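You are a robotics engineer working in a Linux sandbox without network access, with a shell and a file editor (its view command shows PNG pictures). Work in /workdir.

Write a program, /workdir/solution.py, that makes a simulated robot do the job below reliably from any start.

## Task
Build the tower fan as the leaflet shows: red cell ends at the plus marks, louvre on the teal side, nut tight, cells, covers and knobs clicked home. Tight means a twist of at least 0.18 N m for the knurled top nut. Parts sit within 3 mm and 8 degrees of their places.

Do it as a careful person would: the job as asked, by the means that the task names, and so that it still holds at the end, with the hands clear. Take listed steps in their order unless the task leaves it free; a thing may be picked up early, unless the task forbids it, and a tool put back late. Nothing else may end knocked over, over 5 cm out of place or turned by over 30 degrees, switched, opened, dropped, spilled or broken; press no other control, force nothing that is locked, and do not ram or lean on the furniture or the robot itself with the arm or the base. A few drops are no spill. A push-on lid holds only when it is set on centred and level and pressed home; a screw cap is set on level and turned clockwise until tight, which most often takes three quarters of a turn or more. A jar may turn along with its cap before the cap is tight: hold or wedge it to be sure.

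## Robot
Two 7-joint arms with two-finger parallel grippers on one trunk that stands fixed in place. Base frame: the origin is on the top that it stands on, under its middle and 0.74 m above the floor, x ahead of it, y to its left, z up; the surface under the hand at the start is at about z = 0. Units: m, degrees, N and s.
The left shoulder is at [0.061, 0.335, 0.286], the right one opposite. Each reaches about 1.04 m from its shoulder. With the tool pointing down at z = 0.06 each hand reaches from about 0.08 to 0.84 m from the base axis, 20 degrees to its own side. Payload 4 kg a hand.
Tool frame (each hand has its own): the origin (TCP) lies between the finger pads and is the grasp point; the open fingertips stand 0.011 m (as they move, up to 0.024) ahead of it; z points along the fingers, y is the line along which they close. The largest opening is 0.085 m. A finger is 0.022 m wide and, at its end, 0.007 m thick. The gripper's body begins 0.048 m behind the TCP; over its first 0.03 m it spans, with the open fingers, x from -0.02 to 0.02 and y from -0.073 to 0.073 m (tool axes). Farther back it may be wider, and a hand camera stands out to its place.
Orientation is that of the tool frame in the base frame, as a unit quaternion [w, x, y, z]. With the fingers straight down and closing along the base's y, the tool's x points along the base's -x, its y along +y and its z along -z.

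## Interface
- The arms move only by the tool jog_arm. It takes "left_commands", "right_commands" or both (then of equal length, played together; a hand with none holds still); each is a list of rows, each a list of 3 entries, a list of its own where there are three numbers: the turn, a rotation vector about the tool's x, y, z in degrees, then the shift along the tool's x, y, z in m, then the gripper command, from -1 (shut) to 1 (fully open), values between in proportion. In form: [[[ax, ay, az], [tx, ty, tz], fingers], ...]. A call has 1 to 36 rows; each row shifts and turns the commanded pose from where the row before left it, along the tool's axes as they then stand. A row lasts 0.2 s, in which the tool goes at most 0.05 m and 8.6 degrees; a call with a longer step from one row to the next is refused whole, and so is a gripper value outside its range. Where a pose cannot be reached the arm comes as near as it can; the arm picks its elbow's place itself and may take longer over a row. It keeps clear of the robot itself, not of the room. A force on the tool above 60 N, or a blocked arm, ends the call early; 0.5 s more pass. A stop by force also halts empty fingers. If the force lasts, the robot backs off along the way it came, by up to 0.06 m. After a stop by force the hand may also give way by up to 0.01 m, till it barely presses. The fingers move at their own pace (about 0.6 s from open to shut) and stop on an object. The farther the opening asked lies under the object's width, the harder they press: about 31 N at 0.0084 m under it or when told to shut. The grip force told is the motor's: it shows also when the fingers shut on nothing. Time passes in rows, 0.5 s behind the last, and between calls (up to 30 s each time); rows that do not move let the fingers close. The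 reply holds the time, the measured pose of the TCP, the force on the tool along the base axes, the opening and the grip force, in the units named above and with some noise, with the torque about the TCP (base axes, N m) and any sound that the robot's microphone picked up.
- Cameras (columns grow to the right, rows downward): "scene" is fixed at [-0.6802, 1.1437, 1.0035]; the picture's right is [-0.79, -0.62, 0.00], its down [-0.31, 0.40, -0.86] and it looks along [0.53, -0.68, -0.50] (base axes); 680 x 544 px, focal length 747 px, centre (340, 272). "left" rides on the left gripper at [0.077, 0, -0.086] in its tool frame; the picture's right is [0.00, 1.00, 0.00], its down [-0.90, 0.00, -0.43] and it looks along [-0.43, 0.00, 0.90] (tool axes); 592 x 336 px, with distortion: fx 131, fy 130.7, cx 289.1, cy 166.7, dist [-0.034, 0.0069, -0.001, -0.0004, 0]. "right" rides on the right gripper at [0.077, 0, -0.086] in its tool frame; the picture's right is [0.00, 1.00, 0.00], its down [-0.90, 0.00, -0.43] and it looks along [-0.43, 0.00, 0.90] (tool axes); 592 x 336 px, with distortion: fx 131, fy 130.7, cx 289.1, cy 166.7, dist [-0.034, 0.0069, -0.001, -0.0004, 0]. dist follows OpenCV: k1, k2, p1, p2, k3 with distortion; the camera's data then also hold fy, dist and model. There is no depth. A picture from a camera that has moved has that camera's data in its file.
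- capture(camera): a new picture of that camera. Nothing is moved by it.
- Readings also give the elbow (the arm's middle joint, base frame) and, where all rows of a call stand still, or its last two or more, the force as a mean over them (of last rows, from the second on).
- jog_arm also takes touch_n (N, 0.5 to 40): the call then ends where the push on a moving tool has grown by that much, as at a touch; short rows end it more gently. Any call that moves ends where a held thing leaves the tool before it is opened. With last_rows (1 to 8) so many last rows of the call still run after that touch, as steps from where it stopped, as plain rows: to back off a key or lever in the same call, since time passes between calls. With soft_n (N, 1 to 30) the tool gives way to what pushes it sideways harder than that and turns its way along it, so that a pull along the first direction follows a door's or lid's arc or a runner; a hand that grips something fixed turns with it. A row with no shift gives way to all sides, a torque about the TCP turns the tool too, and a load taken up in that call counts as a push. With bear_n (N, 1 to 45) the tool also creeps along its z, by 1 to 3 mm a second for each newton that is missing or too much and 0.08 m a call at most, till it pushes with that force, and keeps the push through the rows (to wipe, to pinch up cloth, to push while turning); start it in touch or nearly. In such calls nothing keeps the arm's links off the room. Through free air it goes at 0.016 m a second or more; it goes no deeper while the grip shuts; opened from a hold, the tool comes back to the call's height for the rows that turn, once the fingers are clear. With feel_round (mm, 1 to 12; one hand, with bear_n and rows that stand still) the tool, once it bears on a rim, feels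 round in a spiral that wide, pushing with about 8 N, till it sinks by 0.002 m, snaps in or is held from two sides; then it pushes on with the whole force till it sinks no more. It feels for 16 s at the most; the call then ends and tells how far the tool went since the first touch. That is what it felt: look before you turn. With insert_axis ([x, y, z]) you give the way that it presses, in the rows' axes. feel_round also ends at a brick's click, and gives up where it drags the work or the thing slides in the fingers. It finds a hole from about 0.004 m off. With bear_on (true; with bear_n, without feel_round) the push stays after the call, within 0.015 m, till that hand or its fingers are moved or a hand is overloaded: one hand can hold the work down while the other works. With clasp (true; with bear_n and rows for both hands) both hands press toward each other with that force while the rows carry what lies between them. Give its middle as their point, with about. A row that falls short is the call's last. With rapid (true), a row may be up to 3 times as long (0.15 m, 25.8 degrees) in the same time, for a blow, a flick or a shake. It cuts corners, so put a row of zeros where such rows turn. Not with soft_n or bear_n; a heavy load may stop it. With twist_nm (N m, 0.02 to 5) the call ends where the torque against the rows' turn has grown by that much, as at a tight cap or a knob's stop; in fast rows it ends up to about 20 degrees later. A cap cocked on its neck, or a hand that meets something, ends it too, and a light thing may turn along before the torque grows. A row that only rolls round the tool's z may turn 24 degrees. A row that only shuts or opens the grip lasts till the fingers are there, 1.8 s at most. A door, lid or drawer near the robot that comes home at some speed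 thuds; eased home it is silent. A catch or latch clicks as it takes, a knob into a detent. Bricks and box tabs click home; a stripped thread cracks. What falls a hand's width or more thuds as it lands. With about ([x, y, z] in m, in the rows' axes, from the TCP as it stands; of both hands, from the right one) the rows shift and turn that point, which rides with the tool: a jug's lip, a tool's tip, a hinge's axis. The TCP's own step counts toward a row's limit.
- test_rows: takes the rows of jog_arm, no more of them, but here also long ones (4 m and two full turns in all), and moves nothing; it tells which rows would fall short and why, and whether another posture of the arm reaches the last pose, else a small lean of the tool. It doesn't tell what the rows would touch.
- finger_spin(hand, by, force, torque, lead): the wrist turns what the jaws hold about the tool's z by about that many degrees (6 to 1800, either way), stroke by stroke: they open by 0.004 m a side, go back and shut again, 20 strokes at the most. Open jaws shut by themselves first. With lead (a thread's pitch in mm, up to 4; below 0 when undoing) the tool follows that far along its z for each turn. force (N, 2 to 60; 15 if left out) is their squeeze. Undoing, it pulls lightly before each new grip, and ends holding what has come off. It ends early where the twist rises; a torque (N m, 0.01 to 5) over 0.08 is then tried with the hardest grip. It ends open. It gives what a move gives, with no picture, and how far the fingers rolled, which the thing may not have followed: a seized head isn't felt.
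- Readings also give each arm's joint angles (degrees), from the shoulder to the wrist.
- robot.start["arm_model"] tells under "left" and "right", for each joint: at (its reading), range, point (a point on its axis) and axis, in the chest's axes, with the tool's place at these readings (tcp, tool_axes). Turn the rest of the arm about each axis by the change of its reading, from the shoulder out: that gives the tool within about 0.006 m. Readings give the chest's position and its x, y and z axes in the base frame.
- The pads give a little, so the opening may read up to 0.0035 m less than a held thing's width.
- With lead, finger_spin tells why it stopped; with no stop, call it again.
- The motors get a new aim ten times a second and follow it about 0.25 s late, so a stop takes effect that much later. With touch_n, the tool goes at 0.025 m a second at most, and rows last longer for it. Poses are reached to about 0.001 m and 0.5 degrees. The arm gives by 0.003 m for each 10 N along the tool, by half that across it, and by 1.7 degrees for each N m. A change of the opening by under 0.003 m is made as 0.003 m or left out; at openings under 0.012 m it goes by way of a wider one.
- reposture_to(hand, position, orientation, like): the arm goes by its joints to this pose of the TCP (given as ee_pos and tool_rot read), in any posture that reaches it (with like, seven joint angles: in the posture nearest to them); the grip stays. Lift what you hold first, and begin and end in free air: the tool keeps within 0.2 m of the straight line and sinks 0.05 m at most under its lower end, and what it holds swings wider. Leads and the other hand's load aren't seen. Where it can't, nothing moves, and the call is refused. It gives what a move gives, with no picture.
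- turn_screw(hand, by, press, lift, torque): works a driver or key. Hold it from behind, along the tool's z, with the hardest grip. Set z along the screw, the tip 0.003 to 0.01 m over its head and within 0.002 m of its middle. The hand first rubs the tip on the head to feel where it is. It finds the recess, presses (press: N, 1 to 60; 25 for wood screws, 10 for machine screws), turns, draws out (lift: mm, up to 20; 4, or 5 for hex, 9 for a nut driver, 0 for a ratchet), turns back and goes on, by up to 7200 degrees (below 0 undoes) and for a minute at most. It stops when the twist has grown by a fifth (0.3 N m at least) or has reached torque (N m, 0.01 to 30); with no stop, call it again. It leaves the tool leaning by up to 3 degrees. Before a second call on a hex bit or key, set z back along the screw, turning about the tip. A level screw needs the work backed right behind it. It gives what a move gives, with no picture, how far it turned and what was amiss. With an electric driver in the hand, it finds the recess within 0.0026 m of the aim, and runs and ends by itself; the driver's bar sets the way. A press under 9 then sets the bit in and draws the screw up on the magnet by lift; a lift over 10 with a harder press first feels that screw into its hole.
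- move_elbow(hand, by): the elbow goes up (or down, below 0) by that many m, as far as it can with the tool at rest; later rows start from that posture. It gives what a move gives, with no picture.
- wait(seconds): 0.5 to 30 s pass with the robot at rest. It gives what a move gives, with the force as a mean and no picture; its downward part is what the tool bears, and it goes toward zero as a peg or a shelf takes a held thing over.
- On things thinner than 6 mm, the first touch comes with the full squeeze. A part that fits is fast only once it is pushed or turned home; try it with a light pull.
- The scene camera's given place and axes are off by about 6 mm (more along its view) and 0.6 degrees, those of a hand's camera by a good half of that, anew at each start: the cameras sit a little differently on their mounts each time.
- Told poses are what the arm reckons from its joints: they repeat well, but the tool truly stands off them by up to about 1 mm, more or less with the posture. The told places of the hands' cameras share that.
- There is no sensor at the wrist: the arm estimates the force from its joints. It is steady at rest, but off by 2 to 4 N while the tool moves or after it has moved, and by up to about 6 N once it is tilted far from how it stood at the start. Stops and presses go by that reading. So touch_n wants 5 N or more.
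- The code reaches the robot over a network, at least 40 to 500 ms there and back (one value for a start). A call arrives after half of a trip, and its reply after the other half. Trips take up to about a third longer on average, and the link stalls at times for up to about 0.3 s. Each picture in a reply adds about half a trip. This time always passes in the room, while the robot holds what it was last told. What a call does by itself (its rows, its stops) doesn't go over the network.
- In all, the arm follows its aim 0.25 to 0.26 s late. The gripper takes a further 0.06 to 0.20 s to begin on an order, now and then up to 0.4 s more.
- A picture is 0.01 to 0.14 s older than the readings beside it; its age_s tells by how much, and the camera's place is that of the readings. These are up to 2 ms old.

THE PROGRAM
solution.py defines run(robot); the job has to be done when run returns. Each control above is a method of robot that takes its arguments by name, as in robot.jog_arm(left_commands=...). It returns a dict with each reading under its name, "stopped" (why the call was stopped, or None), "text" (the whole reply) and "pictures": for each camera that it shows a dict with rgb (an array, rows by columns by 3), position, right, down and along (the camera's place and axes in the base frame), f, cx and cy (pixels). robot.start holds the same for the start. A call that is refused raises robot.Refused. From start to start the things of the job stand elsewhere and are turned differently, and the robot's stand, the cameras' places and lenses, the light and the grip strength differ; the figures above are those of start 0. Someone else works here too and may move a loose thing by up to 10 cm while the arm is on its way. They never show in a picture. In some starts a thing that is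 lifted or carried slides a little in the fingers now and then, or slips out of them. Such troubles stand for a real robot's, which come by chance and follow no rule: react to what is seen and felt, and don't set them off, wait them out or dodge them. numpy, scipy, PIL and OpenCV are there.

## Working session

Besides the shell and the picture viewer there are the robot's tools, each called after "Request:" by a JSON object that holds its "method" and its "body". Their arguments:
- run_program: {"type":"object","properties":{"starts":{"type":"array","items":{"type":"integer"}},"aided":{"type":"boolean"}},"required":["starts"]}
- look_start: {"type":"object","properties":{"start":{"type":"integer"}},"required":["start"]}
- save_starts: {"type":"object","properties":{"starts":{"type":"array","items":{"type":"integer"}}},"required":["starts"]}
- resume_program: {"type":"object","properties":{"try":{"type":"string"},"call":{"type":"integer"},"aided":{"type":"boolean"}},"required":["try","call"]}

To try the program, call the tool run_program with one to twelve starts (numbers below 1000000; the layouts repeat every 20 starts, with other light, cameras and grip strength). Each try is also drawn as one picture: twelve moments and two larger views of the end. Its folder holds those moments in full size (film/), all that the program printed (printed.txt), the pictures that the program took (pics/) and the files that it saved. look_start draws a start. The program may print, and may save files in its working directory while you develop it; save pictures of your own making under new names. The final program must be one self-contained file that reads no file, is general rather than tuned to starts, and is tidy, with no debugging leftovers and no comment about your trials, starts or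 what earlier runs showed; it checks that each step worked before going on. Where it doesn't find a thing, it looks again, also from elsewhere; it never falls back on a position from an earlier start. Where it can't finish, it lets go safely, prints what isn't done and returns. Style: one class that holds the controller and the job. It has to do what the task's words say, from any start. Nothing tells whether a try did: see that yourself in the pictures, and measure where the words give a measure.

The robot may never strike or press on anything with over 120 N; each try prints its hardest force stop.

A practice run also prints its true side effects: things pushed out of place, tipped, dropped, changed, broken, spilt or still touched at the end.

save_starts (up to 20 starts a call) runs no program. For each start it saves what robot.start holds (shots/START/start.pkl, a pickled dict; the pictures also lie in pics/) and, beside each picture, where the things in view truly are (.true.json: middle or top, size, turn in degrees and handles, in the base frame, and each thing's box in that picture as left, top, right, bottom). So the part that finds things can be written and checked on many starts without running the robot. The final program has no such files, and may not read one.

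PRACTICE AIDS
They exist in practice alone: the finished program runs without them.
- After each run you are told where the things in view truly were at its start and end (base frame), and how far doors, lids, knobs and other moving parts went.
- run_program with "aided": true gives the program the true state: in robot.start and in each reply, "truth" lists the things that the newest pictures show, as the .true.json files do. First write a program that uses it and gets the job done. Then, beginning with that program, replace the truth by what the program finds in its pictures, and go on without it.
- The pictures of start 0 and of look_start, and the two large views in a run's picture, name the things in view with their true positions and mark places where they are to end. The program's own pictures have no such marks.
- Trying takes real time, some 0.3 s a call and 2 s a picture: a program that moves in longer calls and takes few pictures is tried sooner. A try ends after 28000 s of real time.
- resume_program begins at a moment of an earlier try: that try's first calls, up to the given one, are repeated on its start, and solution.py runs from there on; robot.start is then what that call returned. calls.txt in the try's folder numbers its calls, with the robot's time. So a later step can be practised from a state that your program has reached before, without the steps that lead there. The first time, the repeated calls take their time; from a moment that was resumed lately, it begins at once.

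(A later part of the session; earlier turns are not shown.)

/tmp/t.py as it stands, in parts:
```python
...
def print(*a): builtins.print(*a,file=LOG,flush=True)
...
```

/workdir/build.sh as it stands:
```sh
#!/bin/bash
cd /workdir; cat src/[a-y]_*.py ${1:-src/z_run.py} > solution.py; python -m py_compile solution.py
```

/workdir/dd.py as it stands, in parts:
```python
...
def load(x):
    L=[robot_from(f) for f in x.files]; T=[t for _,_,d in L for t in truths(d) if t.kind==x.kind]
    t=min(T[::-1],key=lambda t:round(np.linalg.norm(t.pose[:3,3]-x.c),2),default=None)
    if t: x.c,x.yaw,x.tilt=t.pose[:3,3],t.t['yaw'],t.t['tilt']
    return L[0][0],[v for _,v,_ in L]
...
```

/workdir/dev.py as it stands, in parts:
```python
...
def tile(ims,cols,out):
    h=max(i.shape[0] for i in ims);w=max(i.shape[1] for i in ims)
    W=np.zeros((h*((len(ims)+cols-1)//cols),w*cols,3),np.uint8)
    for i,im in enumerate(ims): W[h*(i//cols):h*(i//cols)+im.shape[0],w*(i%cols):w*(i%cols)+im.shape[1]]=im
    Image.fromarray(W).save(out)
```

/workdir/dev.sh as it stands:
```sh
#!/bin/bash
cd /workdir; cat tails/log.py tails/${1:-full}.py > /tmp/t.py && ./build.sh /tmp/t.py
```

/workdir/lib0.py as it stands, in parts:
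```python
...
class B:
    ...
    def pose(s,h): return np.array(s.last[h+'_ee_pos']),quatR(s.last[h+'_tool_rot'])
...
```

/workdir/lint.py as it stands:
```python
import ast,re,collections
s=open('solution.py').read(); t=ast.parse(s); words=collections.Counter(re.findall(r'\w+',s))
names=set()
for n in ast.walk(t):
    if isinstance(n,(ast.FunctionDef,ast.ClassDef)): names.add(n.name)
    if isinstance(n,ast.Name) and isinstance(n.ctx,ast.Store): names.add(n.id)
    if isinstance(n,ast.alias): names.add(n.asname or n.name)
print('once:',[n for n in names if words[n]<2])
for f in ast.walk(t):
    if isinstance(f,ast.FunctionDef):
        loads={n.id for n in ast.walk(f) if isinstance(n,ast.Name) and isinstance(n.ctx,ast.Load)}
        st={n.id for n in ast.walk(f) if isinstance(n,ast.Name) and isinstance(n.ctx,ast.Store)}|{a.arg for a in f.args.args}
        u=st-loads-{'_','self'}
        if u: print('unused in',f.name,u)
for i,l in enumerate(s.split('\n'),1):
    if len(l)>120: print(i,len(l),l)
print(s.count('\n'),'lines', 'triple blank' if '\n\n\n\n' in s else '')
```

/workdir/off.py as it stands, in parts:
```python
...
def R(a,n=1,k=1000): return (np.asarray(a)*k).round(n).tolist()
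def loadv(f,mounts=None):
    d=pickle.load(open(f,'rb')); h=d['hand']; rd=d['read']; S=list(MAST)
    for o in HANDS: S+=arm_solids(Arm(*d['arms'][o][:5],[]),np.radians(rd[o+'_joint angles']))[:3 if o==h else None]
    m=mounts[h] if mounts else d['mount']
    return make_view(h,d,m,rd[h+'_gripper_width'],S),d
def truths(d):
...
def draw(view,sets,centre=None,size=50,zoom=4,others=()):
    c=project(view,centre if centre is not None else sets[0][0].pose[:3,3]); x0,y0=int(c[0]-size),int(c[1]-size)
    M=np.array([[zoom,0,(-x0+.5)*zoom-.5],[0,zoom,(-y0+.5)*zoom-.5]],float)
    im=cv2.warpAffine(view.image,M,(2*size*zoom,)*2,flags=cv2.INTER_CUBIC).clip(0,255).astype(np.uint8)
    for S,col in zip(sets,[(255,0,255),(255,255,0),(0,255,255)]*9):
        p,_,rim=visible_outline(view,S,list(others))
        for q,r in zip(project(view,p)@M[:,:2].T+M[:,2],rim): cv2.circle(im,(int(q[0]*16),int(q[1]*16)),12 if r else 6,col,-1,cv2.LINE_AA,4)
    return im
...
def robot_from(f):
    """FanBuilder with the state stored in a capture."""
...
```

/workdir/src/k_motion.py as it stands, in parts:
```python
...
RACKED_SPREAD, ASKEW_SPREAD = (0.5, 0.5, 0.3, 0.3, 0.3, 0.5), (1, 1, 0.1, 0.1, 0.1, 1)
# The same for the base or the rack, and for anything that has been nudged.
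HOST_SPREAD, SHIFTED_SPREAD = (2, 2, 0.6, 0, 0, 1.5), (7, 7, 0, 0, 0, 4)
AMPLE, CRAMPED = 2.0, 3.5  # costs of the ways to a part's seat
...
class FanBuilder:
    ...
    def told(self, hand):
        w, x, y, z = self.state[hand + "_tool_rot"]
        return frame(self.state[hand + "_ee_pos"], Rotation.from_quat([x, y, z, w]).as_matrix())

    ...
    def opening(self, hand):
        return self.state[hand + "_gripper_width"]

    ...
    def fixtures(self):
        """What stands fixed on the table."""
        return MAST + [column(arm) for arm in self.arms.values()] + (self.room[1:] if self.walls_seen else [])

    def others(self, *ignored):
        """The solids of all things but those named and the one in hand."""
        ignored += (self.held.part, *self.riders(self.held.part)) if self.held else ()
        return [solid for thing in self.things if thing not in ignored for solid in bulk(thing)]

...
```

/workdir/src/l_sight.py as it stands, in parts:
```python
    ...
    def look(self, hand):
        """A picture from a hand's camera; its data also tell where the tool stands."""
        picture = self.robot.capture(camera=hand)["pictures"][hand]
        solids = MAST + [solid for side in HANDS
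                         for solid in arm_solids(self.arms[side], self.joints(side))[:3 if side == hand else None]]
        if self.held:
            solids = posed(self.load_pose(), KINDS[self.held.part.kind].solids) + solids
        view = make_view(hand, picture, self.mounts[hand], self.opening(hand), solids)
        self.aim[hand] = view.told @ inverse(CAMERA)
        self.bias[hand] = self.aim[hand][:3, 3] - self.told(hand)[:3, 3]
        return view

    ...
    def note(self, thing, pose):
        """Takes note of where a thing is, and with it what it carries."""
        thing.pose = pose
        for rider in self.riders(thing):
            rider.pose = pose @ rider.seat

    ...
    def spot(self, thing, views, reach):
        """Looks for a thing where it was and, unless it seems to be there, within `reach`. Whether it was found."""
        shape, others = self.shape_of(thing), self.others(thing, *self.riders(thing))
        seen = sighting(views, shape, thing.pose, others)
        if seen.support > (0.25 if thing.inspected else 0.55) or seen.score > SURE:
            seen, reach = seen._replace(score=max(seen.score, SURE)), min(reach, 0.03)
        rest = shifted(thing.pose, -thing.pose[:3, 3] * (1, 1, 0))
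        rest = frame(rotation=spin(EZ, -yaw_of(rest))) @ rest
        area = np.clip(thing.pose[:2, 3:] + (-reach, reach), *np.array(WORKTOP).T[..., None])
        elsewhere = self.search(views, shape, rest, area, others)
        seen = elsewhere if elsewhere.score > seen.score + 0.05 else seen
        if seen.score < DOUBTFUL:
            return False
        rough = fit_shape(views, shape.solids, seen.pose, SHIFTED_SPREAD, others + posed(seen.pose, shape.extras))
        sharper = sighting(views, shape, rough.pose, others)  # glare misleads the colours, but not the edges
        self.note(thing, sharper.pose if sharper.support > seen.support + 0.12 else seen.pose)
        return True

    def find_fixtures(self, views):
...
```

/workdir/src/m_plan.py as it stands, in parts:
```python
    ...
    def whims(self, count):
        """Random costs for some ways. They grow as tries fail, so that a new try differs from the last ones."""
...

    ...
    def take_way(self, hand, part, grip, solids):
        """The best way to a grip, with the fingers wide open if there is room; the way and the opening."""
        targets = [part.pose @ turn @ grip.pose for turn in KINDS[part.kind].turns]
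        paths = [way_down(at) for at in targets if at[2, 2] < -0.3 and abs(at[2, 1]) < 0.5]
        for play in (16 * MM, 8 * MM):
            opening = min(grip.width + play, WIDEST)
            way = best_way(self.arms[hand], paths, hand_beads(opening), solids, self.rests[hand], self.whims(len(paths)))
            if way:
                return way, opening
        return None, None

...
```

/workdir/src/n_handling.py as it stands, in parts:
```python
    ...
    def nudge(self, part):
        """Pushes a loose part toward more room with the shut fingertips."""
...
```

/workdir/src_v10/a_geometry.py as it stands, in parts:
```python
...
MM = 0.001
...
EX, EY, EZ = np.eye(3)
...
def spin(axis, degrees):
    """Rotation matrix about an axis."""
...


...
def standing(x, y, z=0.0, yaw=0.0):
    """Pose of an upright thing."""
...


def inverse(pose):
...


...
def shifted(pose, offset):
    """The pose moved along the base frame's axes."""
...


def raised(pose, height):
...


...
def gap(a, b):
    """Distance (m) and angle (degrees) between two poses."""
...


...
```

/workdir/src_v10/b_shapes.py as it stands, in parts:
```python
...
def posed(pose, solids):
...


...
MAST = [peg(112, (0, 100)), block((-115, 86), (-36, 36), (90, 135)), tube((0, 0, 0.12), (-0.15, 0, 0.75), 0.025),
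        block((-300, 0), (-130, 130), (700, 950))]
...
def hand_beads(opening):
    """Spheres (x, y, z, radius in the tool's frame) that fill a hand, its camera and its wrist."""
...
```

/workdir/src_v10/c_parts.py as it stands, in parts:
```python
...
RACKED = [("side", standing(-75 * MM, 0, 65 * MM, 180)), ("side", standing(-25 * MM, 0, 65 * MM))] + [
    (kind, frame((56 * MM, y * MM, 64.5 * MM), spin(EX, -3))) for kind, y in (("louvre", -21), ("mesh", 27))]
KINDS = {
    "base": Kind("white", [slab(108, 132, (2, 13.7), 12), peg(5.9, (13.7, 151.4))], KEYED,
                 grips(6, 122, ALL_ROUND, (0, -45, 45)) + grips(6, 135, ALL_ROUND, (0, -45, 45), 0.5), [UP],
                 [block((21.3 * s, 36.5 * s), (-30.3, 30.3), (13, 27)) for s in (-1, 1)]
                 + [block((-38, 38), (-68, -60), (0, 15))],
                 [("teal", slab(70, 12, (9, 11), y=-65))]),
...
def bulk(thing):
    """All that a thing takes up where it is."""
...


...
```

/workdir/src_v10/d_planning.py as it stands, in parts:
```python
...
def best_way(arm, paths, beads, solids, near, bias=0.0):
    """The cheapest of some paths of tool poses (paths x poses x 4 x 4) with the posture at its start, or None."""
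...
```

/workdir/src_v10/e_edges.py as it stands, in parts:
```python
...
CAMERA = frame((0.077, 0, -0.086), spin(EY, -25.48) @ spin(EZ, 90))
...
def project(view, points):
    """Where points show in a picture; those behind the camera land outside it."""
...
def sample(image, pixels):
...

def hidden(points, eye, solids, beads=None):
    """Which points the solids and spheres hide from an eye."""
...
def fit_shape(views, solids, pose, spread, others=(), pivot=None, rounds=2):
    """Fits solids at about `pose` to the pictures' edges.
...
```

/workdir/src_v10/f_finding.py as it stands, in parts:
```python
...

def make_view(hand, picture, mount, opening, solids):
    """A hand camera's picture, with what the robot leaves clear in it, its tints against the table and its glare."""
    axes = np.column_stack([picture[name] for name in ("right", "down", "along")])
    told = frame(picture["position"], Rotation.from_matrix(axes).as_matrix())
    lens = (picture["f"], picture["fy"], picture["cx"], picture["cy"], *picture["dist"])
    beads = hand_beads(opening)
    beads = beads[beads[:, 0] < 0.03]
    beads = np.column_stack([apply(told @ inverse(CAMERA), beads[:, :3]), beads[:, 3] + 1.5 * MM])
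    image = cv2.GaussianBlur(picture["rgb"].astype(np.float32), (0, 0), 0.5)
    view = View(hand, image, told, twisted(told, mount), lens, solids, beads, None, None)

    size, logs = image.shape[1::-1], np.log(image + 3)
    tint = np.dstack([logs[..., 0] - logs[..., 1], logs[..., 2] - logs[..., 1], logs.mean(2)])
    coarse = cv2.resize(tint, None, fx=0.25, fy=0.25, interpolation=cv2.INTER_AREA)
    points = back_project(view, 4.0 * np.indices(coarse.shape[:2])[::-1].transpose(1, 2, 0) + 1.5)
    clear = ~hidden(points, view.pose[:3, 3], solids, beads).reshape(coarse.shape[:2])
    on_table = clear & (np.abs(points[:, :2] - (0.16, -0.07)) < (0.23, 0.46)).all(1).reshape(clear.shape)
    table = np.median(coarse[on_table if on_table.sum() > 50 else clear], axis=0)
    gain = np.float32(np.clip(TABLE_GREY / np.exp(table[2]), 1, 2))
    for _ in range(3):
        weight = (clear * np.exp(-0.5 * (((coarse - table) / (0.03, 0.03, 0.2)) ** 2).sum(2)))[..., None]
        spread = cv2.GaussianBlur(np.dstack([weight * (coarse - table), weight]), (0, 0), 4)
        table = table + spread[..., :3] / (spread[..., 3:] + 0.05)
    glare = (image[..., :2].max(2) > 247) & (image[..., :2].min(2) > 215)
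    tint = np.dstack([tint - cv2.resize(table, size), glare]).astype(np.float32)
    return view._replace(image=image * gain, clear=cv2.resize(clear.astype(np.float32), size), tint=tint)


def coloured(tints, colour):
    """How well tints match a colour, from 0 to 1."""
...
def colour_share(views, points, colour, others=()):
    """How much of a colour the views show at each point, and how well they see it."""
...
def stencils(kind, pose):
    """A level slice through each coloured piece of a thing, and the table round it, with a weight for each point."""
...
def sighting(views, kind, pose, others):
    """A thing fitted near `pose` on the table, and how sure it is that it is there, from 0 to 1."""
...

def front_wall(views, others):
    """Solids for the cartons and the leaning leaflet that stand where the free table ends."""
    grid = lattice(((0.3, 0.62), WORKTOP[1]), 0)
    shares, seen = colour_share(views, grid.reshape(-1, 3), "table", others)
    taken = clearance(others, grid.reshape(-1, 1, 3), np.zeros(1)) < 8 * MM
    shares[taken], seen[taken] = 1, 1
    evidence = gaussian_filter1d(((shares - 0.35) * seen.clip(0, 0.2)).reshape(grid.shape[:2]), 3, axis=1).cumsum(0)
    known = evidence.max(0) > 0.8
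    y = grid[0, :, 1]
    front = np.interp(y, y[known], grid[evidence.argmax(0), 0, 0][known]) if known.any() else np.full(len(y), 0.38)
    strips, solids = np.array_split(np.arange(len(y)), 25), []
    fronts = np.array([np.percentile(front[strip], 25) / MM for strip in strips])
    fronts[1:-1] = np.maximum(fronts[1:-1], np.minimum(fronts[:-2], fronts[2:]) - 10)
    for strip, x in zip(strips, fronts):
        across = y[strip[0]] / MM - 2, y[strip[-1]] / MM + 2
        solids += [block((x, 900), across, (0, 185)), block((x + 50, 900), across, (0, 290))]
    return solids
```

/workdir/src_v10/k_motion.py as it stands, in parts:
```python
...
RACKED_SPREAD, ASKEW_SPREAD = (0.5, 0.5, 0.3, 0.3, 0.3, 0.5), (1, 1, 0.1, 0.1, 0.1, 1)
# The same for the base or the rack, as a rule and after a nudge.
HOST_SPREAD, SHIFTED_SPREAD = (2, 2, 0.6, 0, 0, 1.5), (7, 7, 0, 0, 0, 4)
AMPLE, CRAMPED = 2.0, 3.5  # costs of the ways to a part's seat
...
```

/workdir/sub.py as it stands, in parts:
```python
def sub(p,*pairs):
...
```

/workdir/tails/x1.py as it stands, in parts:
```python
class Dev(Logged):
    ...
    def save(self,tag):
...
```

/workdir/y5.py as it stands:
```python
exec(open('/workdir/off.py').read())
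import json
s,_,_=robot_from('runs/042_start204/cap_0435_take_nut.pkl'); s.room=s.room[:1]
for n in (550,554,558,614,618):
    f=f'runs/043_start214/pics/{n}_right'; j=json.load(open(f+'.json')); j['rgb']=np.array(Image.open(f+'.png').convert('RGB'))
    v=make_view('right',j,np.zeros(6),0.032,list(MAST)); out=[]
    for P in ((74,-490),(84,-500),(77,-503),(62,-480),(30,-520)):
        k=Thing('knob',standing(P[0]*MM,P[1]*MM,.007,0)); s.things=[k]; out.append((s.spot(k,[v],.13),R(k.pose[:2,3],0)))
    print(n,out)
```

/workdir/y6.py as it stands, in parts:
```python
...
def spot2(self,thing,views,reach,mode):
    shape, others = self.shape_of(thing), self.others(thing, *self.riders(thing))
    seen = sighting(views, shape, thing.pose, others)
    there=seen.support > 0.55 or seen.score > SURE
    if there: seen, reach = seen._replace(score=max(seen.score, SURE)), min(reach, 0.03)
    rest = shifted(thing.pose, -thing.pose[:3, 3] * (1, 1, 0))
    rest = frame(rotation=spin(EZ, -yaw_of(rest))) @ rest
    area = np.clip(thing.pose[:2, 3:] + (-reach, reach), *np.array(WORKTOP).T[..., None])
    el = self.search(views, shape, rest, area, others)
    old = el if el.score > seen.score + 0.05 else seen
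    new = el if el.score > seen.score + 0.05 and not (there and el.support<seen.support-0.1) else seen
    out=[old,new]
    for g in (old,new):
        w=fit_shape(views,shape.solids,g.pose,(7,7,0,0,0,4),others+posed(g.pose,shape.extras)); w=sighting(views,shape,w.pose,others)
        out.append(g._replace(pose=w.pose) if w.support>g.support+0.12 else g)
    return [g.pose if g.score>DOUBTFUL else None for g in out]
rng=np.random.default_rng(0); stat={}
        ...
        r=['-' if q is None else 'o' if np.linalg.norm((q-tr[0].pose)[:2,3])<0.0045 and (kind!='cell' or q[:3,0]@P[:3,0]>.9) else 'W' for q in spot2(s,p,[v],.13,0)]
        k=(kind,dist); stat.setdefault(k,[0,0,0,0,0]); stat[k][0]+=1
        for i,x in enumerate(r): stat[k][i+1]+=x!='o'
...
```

```bash
cd /workdir && export OMP_NUM_THREADS=1 OPENBLAS_NUM_THREADS=1 && python - <<'E'
from sub import sub
sub('src/l_sight.py',('''        rough = fit_shape(views, shape.solids, seen.pose, SHIFTED_SPREAD, others + posed(seen.pose, shape.extras))
        sharper = sighting(views, shape, rough.pose, others)  # glare misleads the colours, but not the edges
        self.note(thing, sharper.pose if sharper.support > seen.support + 0.12 else seen.pose)
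        return True
''','''        self.note(thing, sharpened(views, shape, seen, others).pose)
        return True
'''))
sub('src/f_finding.py',('''def front_wall(views, others):''','''def sharpened(views, kind, seen, others):
    """A sighting, or one beside it whose edges fit far better; glare can mislead the colours."""
    poses = [shifted(seen.pose, spin(EZ, heading) @ EX * 9 * MM) for heading in range(0, 360, 60)]
    best = max((sighting(views, kind, pose, others) for pose in poses), key=lambda beside: beside.support)
    return best if best.support > seen.support + 0.12 else seen


def front_wall(views, others):'''))
sub('src/k_motion.py',('''# The same for the base or the rack, and for anything that has been nudged.
''','''# The same for the base or the rack, as a rule and after a nudge.
'''))
sub('src/m_plan.py',('''            way = best_way(self.arms[hand], paths, hand_beads(opening), solids, self.rests[hand], self.whims(len(paths)))''',
'''            way = best_way(self.arms[hand], paths, hand_beads(opening), solids, self.rests[hand], whims)'''),
('''        for play in (16 * MM, 8 * MM):
''','''        whims = self.whims(len(paths))
        for play in (16 * MM, 8 * MM):
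'''))
s=open('y6.py').read()
s=s.replace("""    out=[old,new]
    for g in (old,new):
        w=fit_shape(views,shape.solids,g.pose,(7,7,0,0,0,4),others+posed(g.pose,shape.extras)); w=sighting(views,shape,w.pose,others)
        out.append(g._replace(pose=w.pose) if w.support>g.support+0.12 else g)
""","""    out=[old,old._replace(pose=sharpened(views,shape,old,others).pose)]
""").replace('[0,0,0,0,0]','[0,0,0]')
open('y6.py','w').write(s)
E
python y5.py; (timeout 550 python y6.py 'runs/032*/cap*_take_*.pkl' > /tmp/a.txt &  timeout 550 python y6.py 'runs/030*/cap*_take_*.pkl' > /tmp/b.txt; wait); grep -hv "0, 0\]" /tmp/a.txt /tmp/b.txt; wc -l /tmp/a.txt /tmp/b.txt
```

```text
550 [(True, [75.0, -492.0]), (True, [75.0, -492.0]), (True, [75.0, -492.0]), (True, [75.0, -492.0]), (True, [75.0, -492.0])]
554 [(True, [73.0, -491.0]), (True, [73.0, -491.0]), (True, [73.0, -491.0]), (True, [73.0, -491.0]), (True, [73.0, -491.0])]
558 [(True, [75.0, -492.0]), (True, [75.0, -492.0]), (True, [75.0, -492.0]), (True, [75.0, -492.0]), (True, [75.0, -492.0])]
614 [(True, [75.0, -492.0]), (True, [75.0, -492.0]), (True, [75.0, -492.0]), (True, [75.0, -492.0]), (True, [75.0, -492.0])]
618 [(True, [73.0, -491.0]), (True, [73.0, -491.0]), (True, [73.0, -491.0]), (True, [73.0, -491.0]), (True, [73.0, -491.0])]
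032_start182/cap_0543_take_knob.pkl 0.012 Wo
('drum', 0.012) [36, 2, 2]
('drum', 0.05) [36, 2, 2]
('knob', 0.012) [16, 1, 0]
 22 /tmp/a.txt
  0 /tmp/b.txt
 22 total
```

```bash
cd /workdir && export OMP_NUM_THREADS=1 OPENBLAS_NUM_THREADS=1 && cat > y8.py <<'E'
exec(open('/workdir/off.py').read())
ims=[]; K=KINDS['drum']; S=[]
for f in sorted(glob.glob('runs/03[12]*/cap*_take_drum.pkl')):
    s,v,d=robot_from(f)
    if s.held: continue
    T=v.told@inverse(CAMERA); c=[t for t in s.things if t.kind=='drum' and not t.host and not t.askew]
    if not c: continue
    p=min(c,key=lambda t:gap(t.pose,T)[0]); o=s.others(p); g=sighting([v],K,p.pose,o); S.append(g.score)
    if g.score<0.4 and g.support>.4:
        sc=[]
        for colour,points,weights in stencils(K,g.pose):
            sh,seen=colour_share([v],points[weights>0],colour,o); sc.append((colour,round(float(sh.mean()),2)))
        px=project(v,raised(g.pose,.015)[None,:3,3]+[[.012,0,0]]); print(f[5:],'%.2f %.2f'%(g.score,g.support),sc,sample(v.tint,px).round(2)); ims.append(draw(v,[posed(g.pose,K.solids)],size=60,zoom=2))
print(np.percentile(S,[0,5,10,25,50]).round(2)); tile(ims,4,'v/a.png')
E
python y8.py
```

```text
[0.   0.48 0.57 0.63 0.66]Traceback (most recent call last):
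  File "/workdir/y8.py", line 14, in <module>
    print(np.percentile(S,[0,5,10,25,50]).round(2)); tile(ims,4,'v/a.png')
                                                     ~~~~^^^^^^^^^^^^^^^^^
  File "/workdir/dev.py", line 51, in tile
    h=max(i.shape[0] for i in ims);w=max(i.shape[1] for i in ims)
ValueError: max() iterable argument is empty
```

View /workdir/v/a.png

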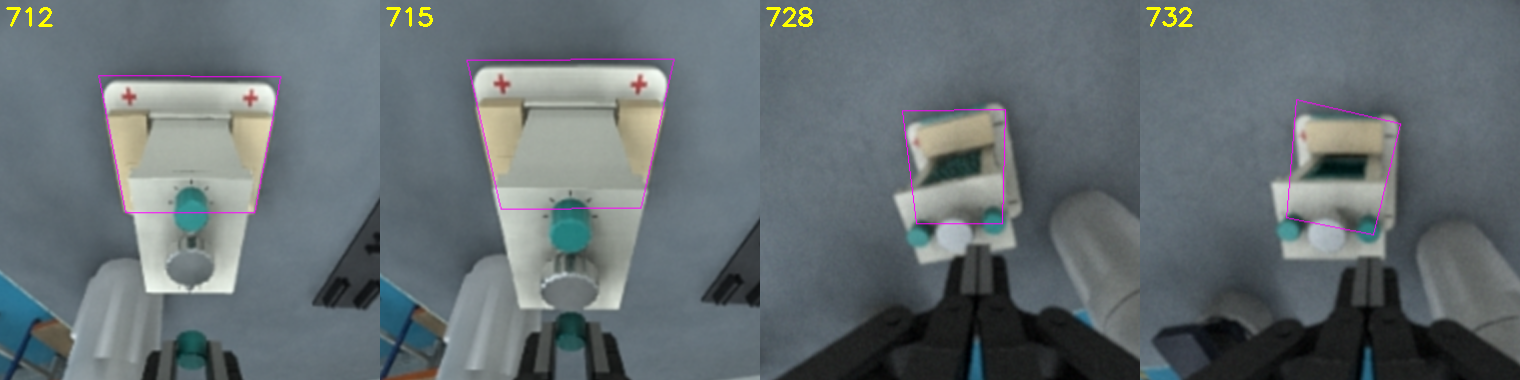

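```bash
cd /workdir && python - <<'E'
from PIL import Image
import json,numpy as np,glob,os
F=sorted(glob.glob('runs/043_start205/pics/*.json')); L=[]
for f in F:
    j=json.load(open(f)); n=int(os.path.basename(f)[:3])
    if 270<n<470: L.append((os.path.basename(f)[:-5],np.round(j['position'],2).tolist()))
print(L)
E
```

```text
[('275_left', [0.38, 0.4, 0.1]), ('283_left', [0.28, 0.04, 0.24]), ('286_left', [0.28, 0.04, 0.22]), ('298_left', [0.39, 0.25, 0.1]), ('306_left', [0.26, 0.07, 0.24]), ('309_left', [0.26, 0.07, 0.22]), ('321_left', [0.41, -0.25, 0.16]), ('327_left', [0.36, 0.06, 0.38]), ('330_left', [0.23, 0.08, 0.34]), ('334_left', [0.36, 0.38, 0.38]), ('337_left', [0.2, 0.63, 0.37]), ('340_left', [-0.05, 0.64, 0.37]), ('344_left', [-0.09, 0.15, 0.37]), ('348_left', [0.31, 0.23, 0.37]), ('352_right', [0.33, -0.11, 0.38]), ('355_right', [0.24, -0.16, 0.34]), ('358_right', [0.28, -0.39, 0.38]), ('361_right', [0.19, -0.63, 0.37]), ('364_right', [-0.08, -0.56, 0.37]), ('369_right', [-0.13, -0.2, 0.36]), ('372_right', [0.26, -0.21, 0.37]), ('378_right', [0.42, -0.12, 0.14]), ('383_right', [0.31, -0.09, 0.12]), ('392_left', [0.3, -0.2, 0.14]), ('399_right', [0.36, -0.31, 0.14]), ('407_left', [0.41, -0.19, 0.16]), ('415_left', [0.31, -0.22, 0.16]), ('423_left', [0.09, -0.02, 0.3]), ('427_left', [0.09, -0.02, 0.28]), ('438_right', [0.35, -0.19, 0.25]), ('446_right', [0.11, 0.11, 0.38]), ('450_right', [0.11, 0.11, 0.23]), ('460_right', [0.12, 0.09, 0.3]), ('468_right', [0.33, -0.39, 0.25])]
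```

```bash
cd /workdir && python - <<'E'
from PIL import Image
import numpy as np
A=[np.array(Image.open(f'runs/043_start205/pics/{n}.png').convert('RGB')) for n in ('321_left','407_left','415_left','352_right')]
Image.fromarray(np.vstack([np.hstack(A[:2]),np.hstack(A[2:])])).save('v/a.png')
E
```

```text
(no output)
```

View /workdir/v/a.png

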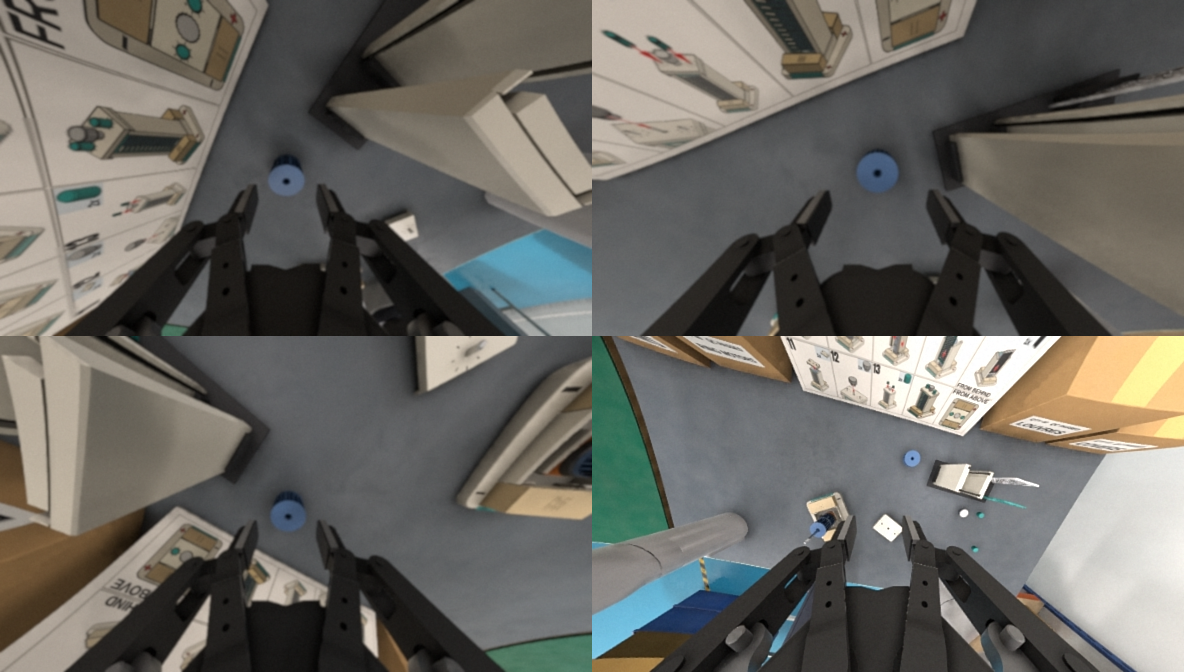

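```bash
cd /workdir && export OMP_NUM_THREADS=1 OPENBLAS_NUM_THREADS=1 && cat > y7.py <<'E'
exec(open('/workdir/off.py').read())
import json
K=KINDS['drum']; P=standing(.37,-.18,.0155,0); rack=standing(.339,-.342,0,-94); o=bulk(SimpleNamespace(kind='rack',pose=rack))+[x for k,s in RACKED for x in posed(rack@s,KINDS[k].solids)]
ims=[]
for n in ('321_left','415_left','352_right'):
    f=f'runs/043_start205/pics/{n}'; j=json.load(open(f+'.json')); j['rgb']=np.array(Image.open(f+'.png').convert('RGB'))
    v=make_view(n[4:],j,np.zeros(6),0.055,list(MAST)); g=sighting([v],K,P,o); print(n,R(g.pose[:3,3]),'%.2f %.2f'%(g.score,g.support))
    for colour,points,weights in stencils(K,g.pose):
        for m in (weights>0,weights<0):
            if m.any(): sh,seen=colour_share([v],points[m],colour,o); print('   ',colour,round(float(sh@seen/seen.sum()),2),round(float((seen>0.01).mean()),2))
    ims.append((coloured(v.tint,'table')[...,None]*np.ones(3)*255).astype(np.uint8))
tile(ims,2,'v/a.png')
E
python y7.py
```

```text
321_left [372.6, -178.1, 15.5] 0.00 0.35
    blue 0.99 1.0
    blue 0.34 1.0
    table 0.0 1.0
415_left [372.3, -181.8, 15.5] 0.52 0.36
    blue 0.99 1.0
    blue 0.18 1.0
    table 0.81 1.0
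352_right [370.2, -176.0, 15.5] 0.72 0.65
    blue 0.9 1.0
    blue 0.05 1.0
    table 0.94 1.0
```

View /workdir/v/a.png

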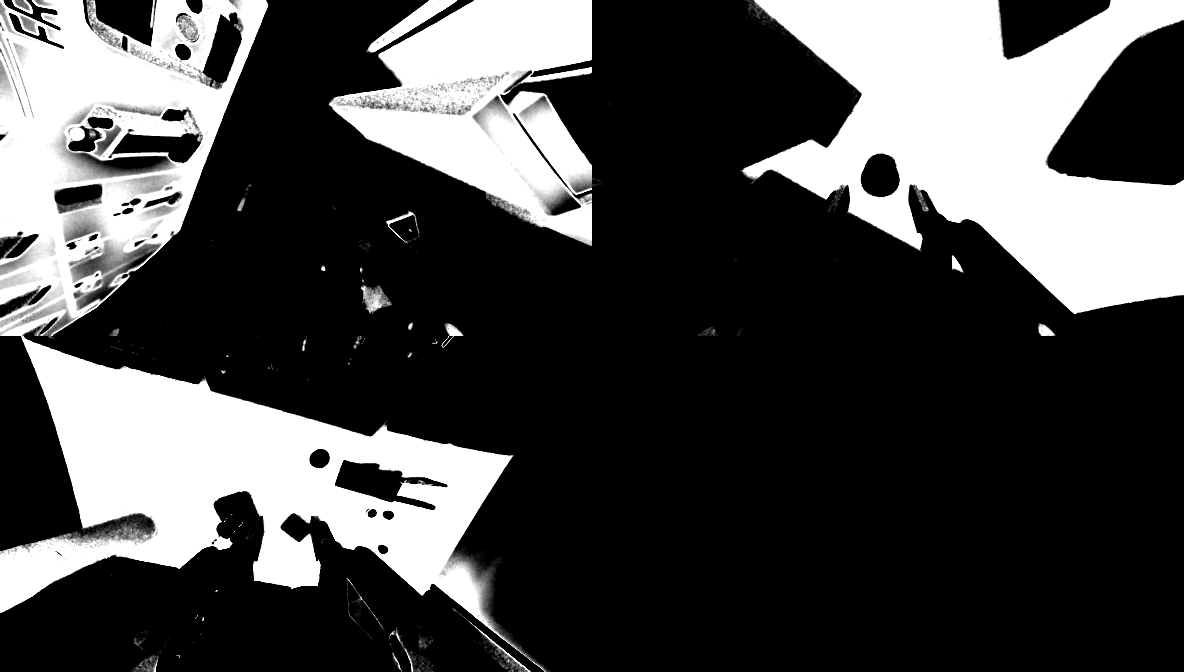

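```bash
cd /workdir && export OMP_NUM_THREADS=1 OPENBLAS_NUM_THREADS=1 && python - <<'E'
from sub import sub
sub('src/f_finding.py',('''def make_view(hand, picture, mount, opening, solids):
    """A hand camera's picture, with what the robot leaves clear in it, its tints against the table and its glare."""
''','''def make_view(hand, picture, mount, opening, solids, others):
    """A hand camera's picture, with what the robot leaves clear in it, its tints against the table and its glare.

    The robot is made up of `solids`; `others` are known to stand on the table.
    """
'''),('''    on_table = clear & (np.abs(points[:, :2] - (0.16, -0.07)) < (0.23, 0.46)).all(1).reshape(clear.shape)
''','''    bare = (np.abs(points[:, :2] - (0.16, -0.07)) < (0.23, 0.46)).all(1) & ~hidden(points, view.pose[:3, 3], others)
    on_table = clear & bare.reshape(clear.shape)
'''))
sub('src/l_sight.py',('''self.opening(hand), solids)
''','''self.opening(hand), solids, self.others() + self.fixtures())
'''))
E
awk 'length>120 {print FILENAME": "$0}' src/*.py
sed -i "s/rd\[h+'_gripper_width'\],S),d/rd[h+'_gripper_width'],S,[]),d/" off.py
sed -i 's/0.055,list(MAST))/0.055,list(MAST),o)/' y7.py; python y7.py | grep -v "^   "
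cat > y9.py <<'E'
exec(open('/workdir/off.py').read())
mv=make_view; OLD={}
def make_view(hand,picture,mount,opening,solids,others):
    OLD['v']=mv(hand,picture,mount,opening,solids,[]); t=time.time(); v=mv(hand,picture,mount,opening,solids,others); OLD['t']=time.time()-t; return v
n=0; ims=[]; T=[]
for f in sorted(glob.glob(sys.argv[1])):
    s,v,d=robot_from(f); o=OLD['v']; n+=1; T.append(OLD['t'])
    diff=np.abs(np.median((v.tint-o.tint)[...,:3].reshape(-1,3),0))
    if (diff>(0.03,0.03,0.2)).any():
        print(f[5:],diff.round(2),flush=True)
        ims.append(cv2.resize(np.hstack([d['rgb']]+[(coloured(x.tint,'table')[...,None]*np.ones(3)*255).astype(np.uint8) for x in (o,v)]),None,fx=.25,fy=.25,interpolation=cv2.INTER_AREA))
print(n,len(ims),np.mean(T)); tile(ims[:36],3,sys.argv[2])
E
(timeout 550 python y9.py 'runs/032_start17[3-8]/cap*.pkl' v/a.png > /tmp/a.txt &  timeout 550 python y9.py 'runs/032_start18*/cap*.pkl' v/b.png > /tmp/b.txt; wait); tail -25 /tmp/a.txt; tail -25 /tmp/b.txt
```

```text
321_left [372.6, -178.1, 15.5] 0.47 0.37
415_left [372.3, -181.8, 15.5] 0.52 0.36
352_right [370.2, -176.0, 15.5] 0.72 0.65
577 0 0.3677438888020904
421 0 0.35729742786380286Traceback (most recent call last):
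  File "/workdir/y9.py", line 12, in <module>
    print(n,len(ims),np.mean(T)); tile(ims[:36],3,sys.argv[2])
                                  ~~~~^^^^^^^^^^^^^^^^^^^^^^^^
  File "/workdir/dev.py", line 51, in tile
    h=max(i.shape[0] for i in ims);w=max(i.shape[1] for i in ims)
ValueError: max() iterable argument is empty
Traceback (most recent call last):
  File "/workdir/y9.py", line 12, in <module>
    print(n,len(ims),np.mean(T)); tile(ims[:36],3,sys.argv[2])
                                  ~~~~^^^^^^^^^^^^^^^^^^^^^^^^
  File "/workdir/dev.py", line 51, in tile
    h=max(i.shape[0] for i in ims);w=max(i.shape[1] for i in ims)
ValueError: max() iterable argument is empty
```

```bash
cd /workdir && ./build.sh && python lint.py && ./dev.sh full
```

```text
once: ['run']
2230 lines 
```

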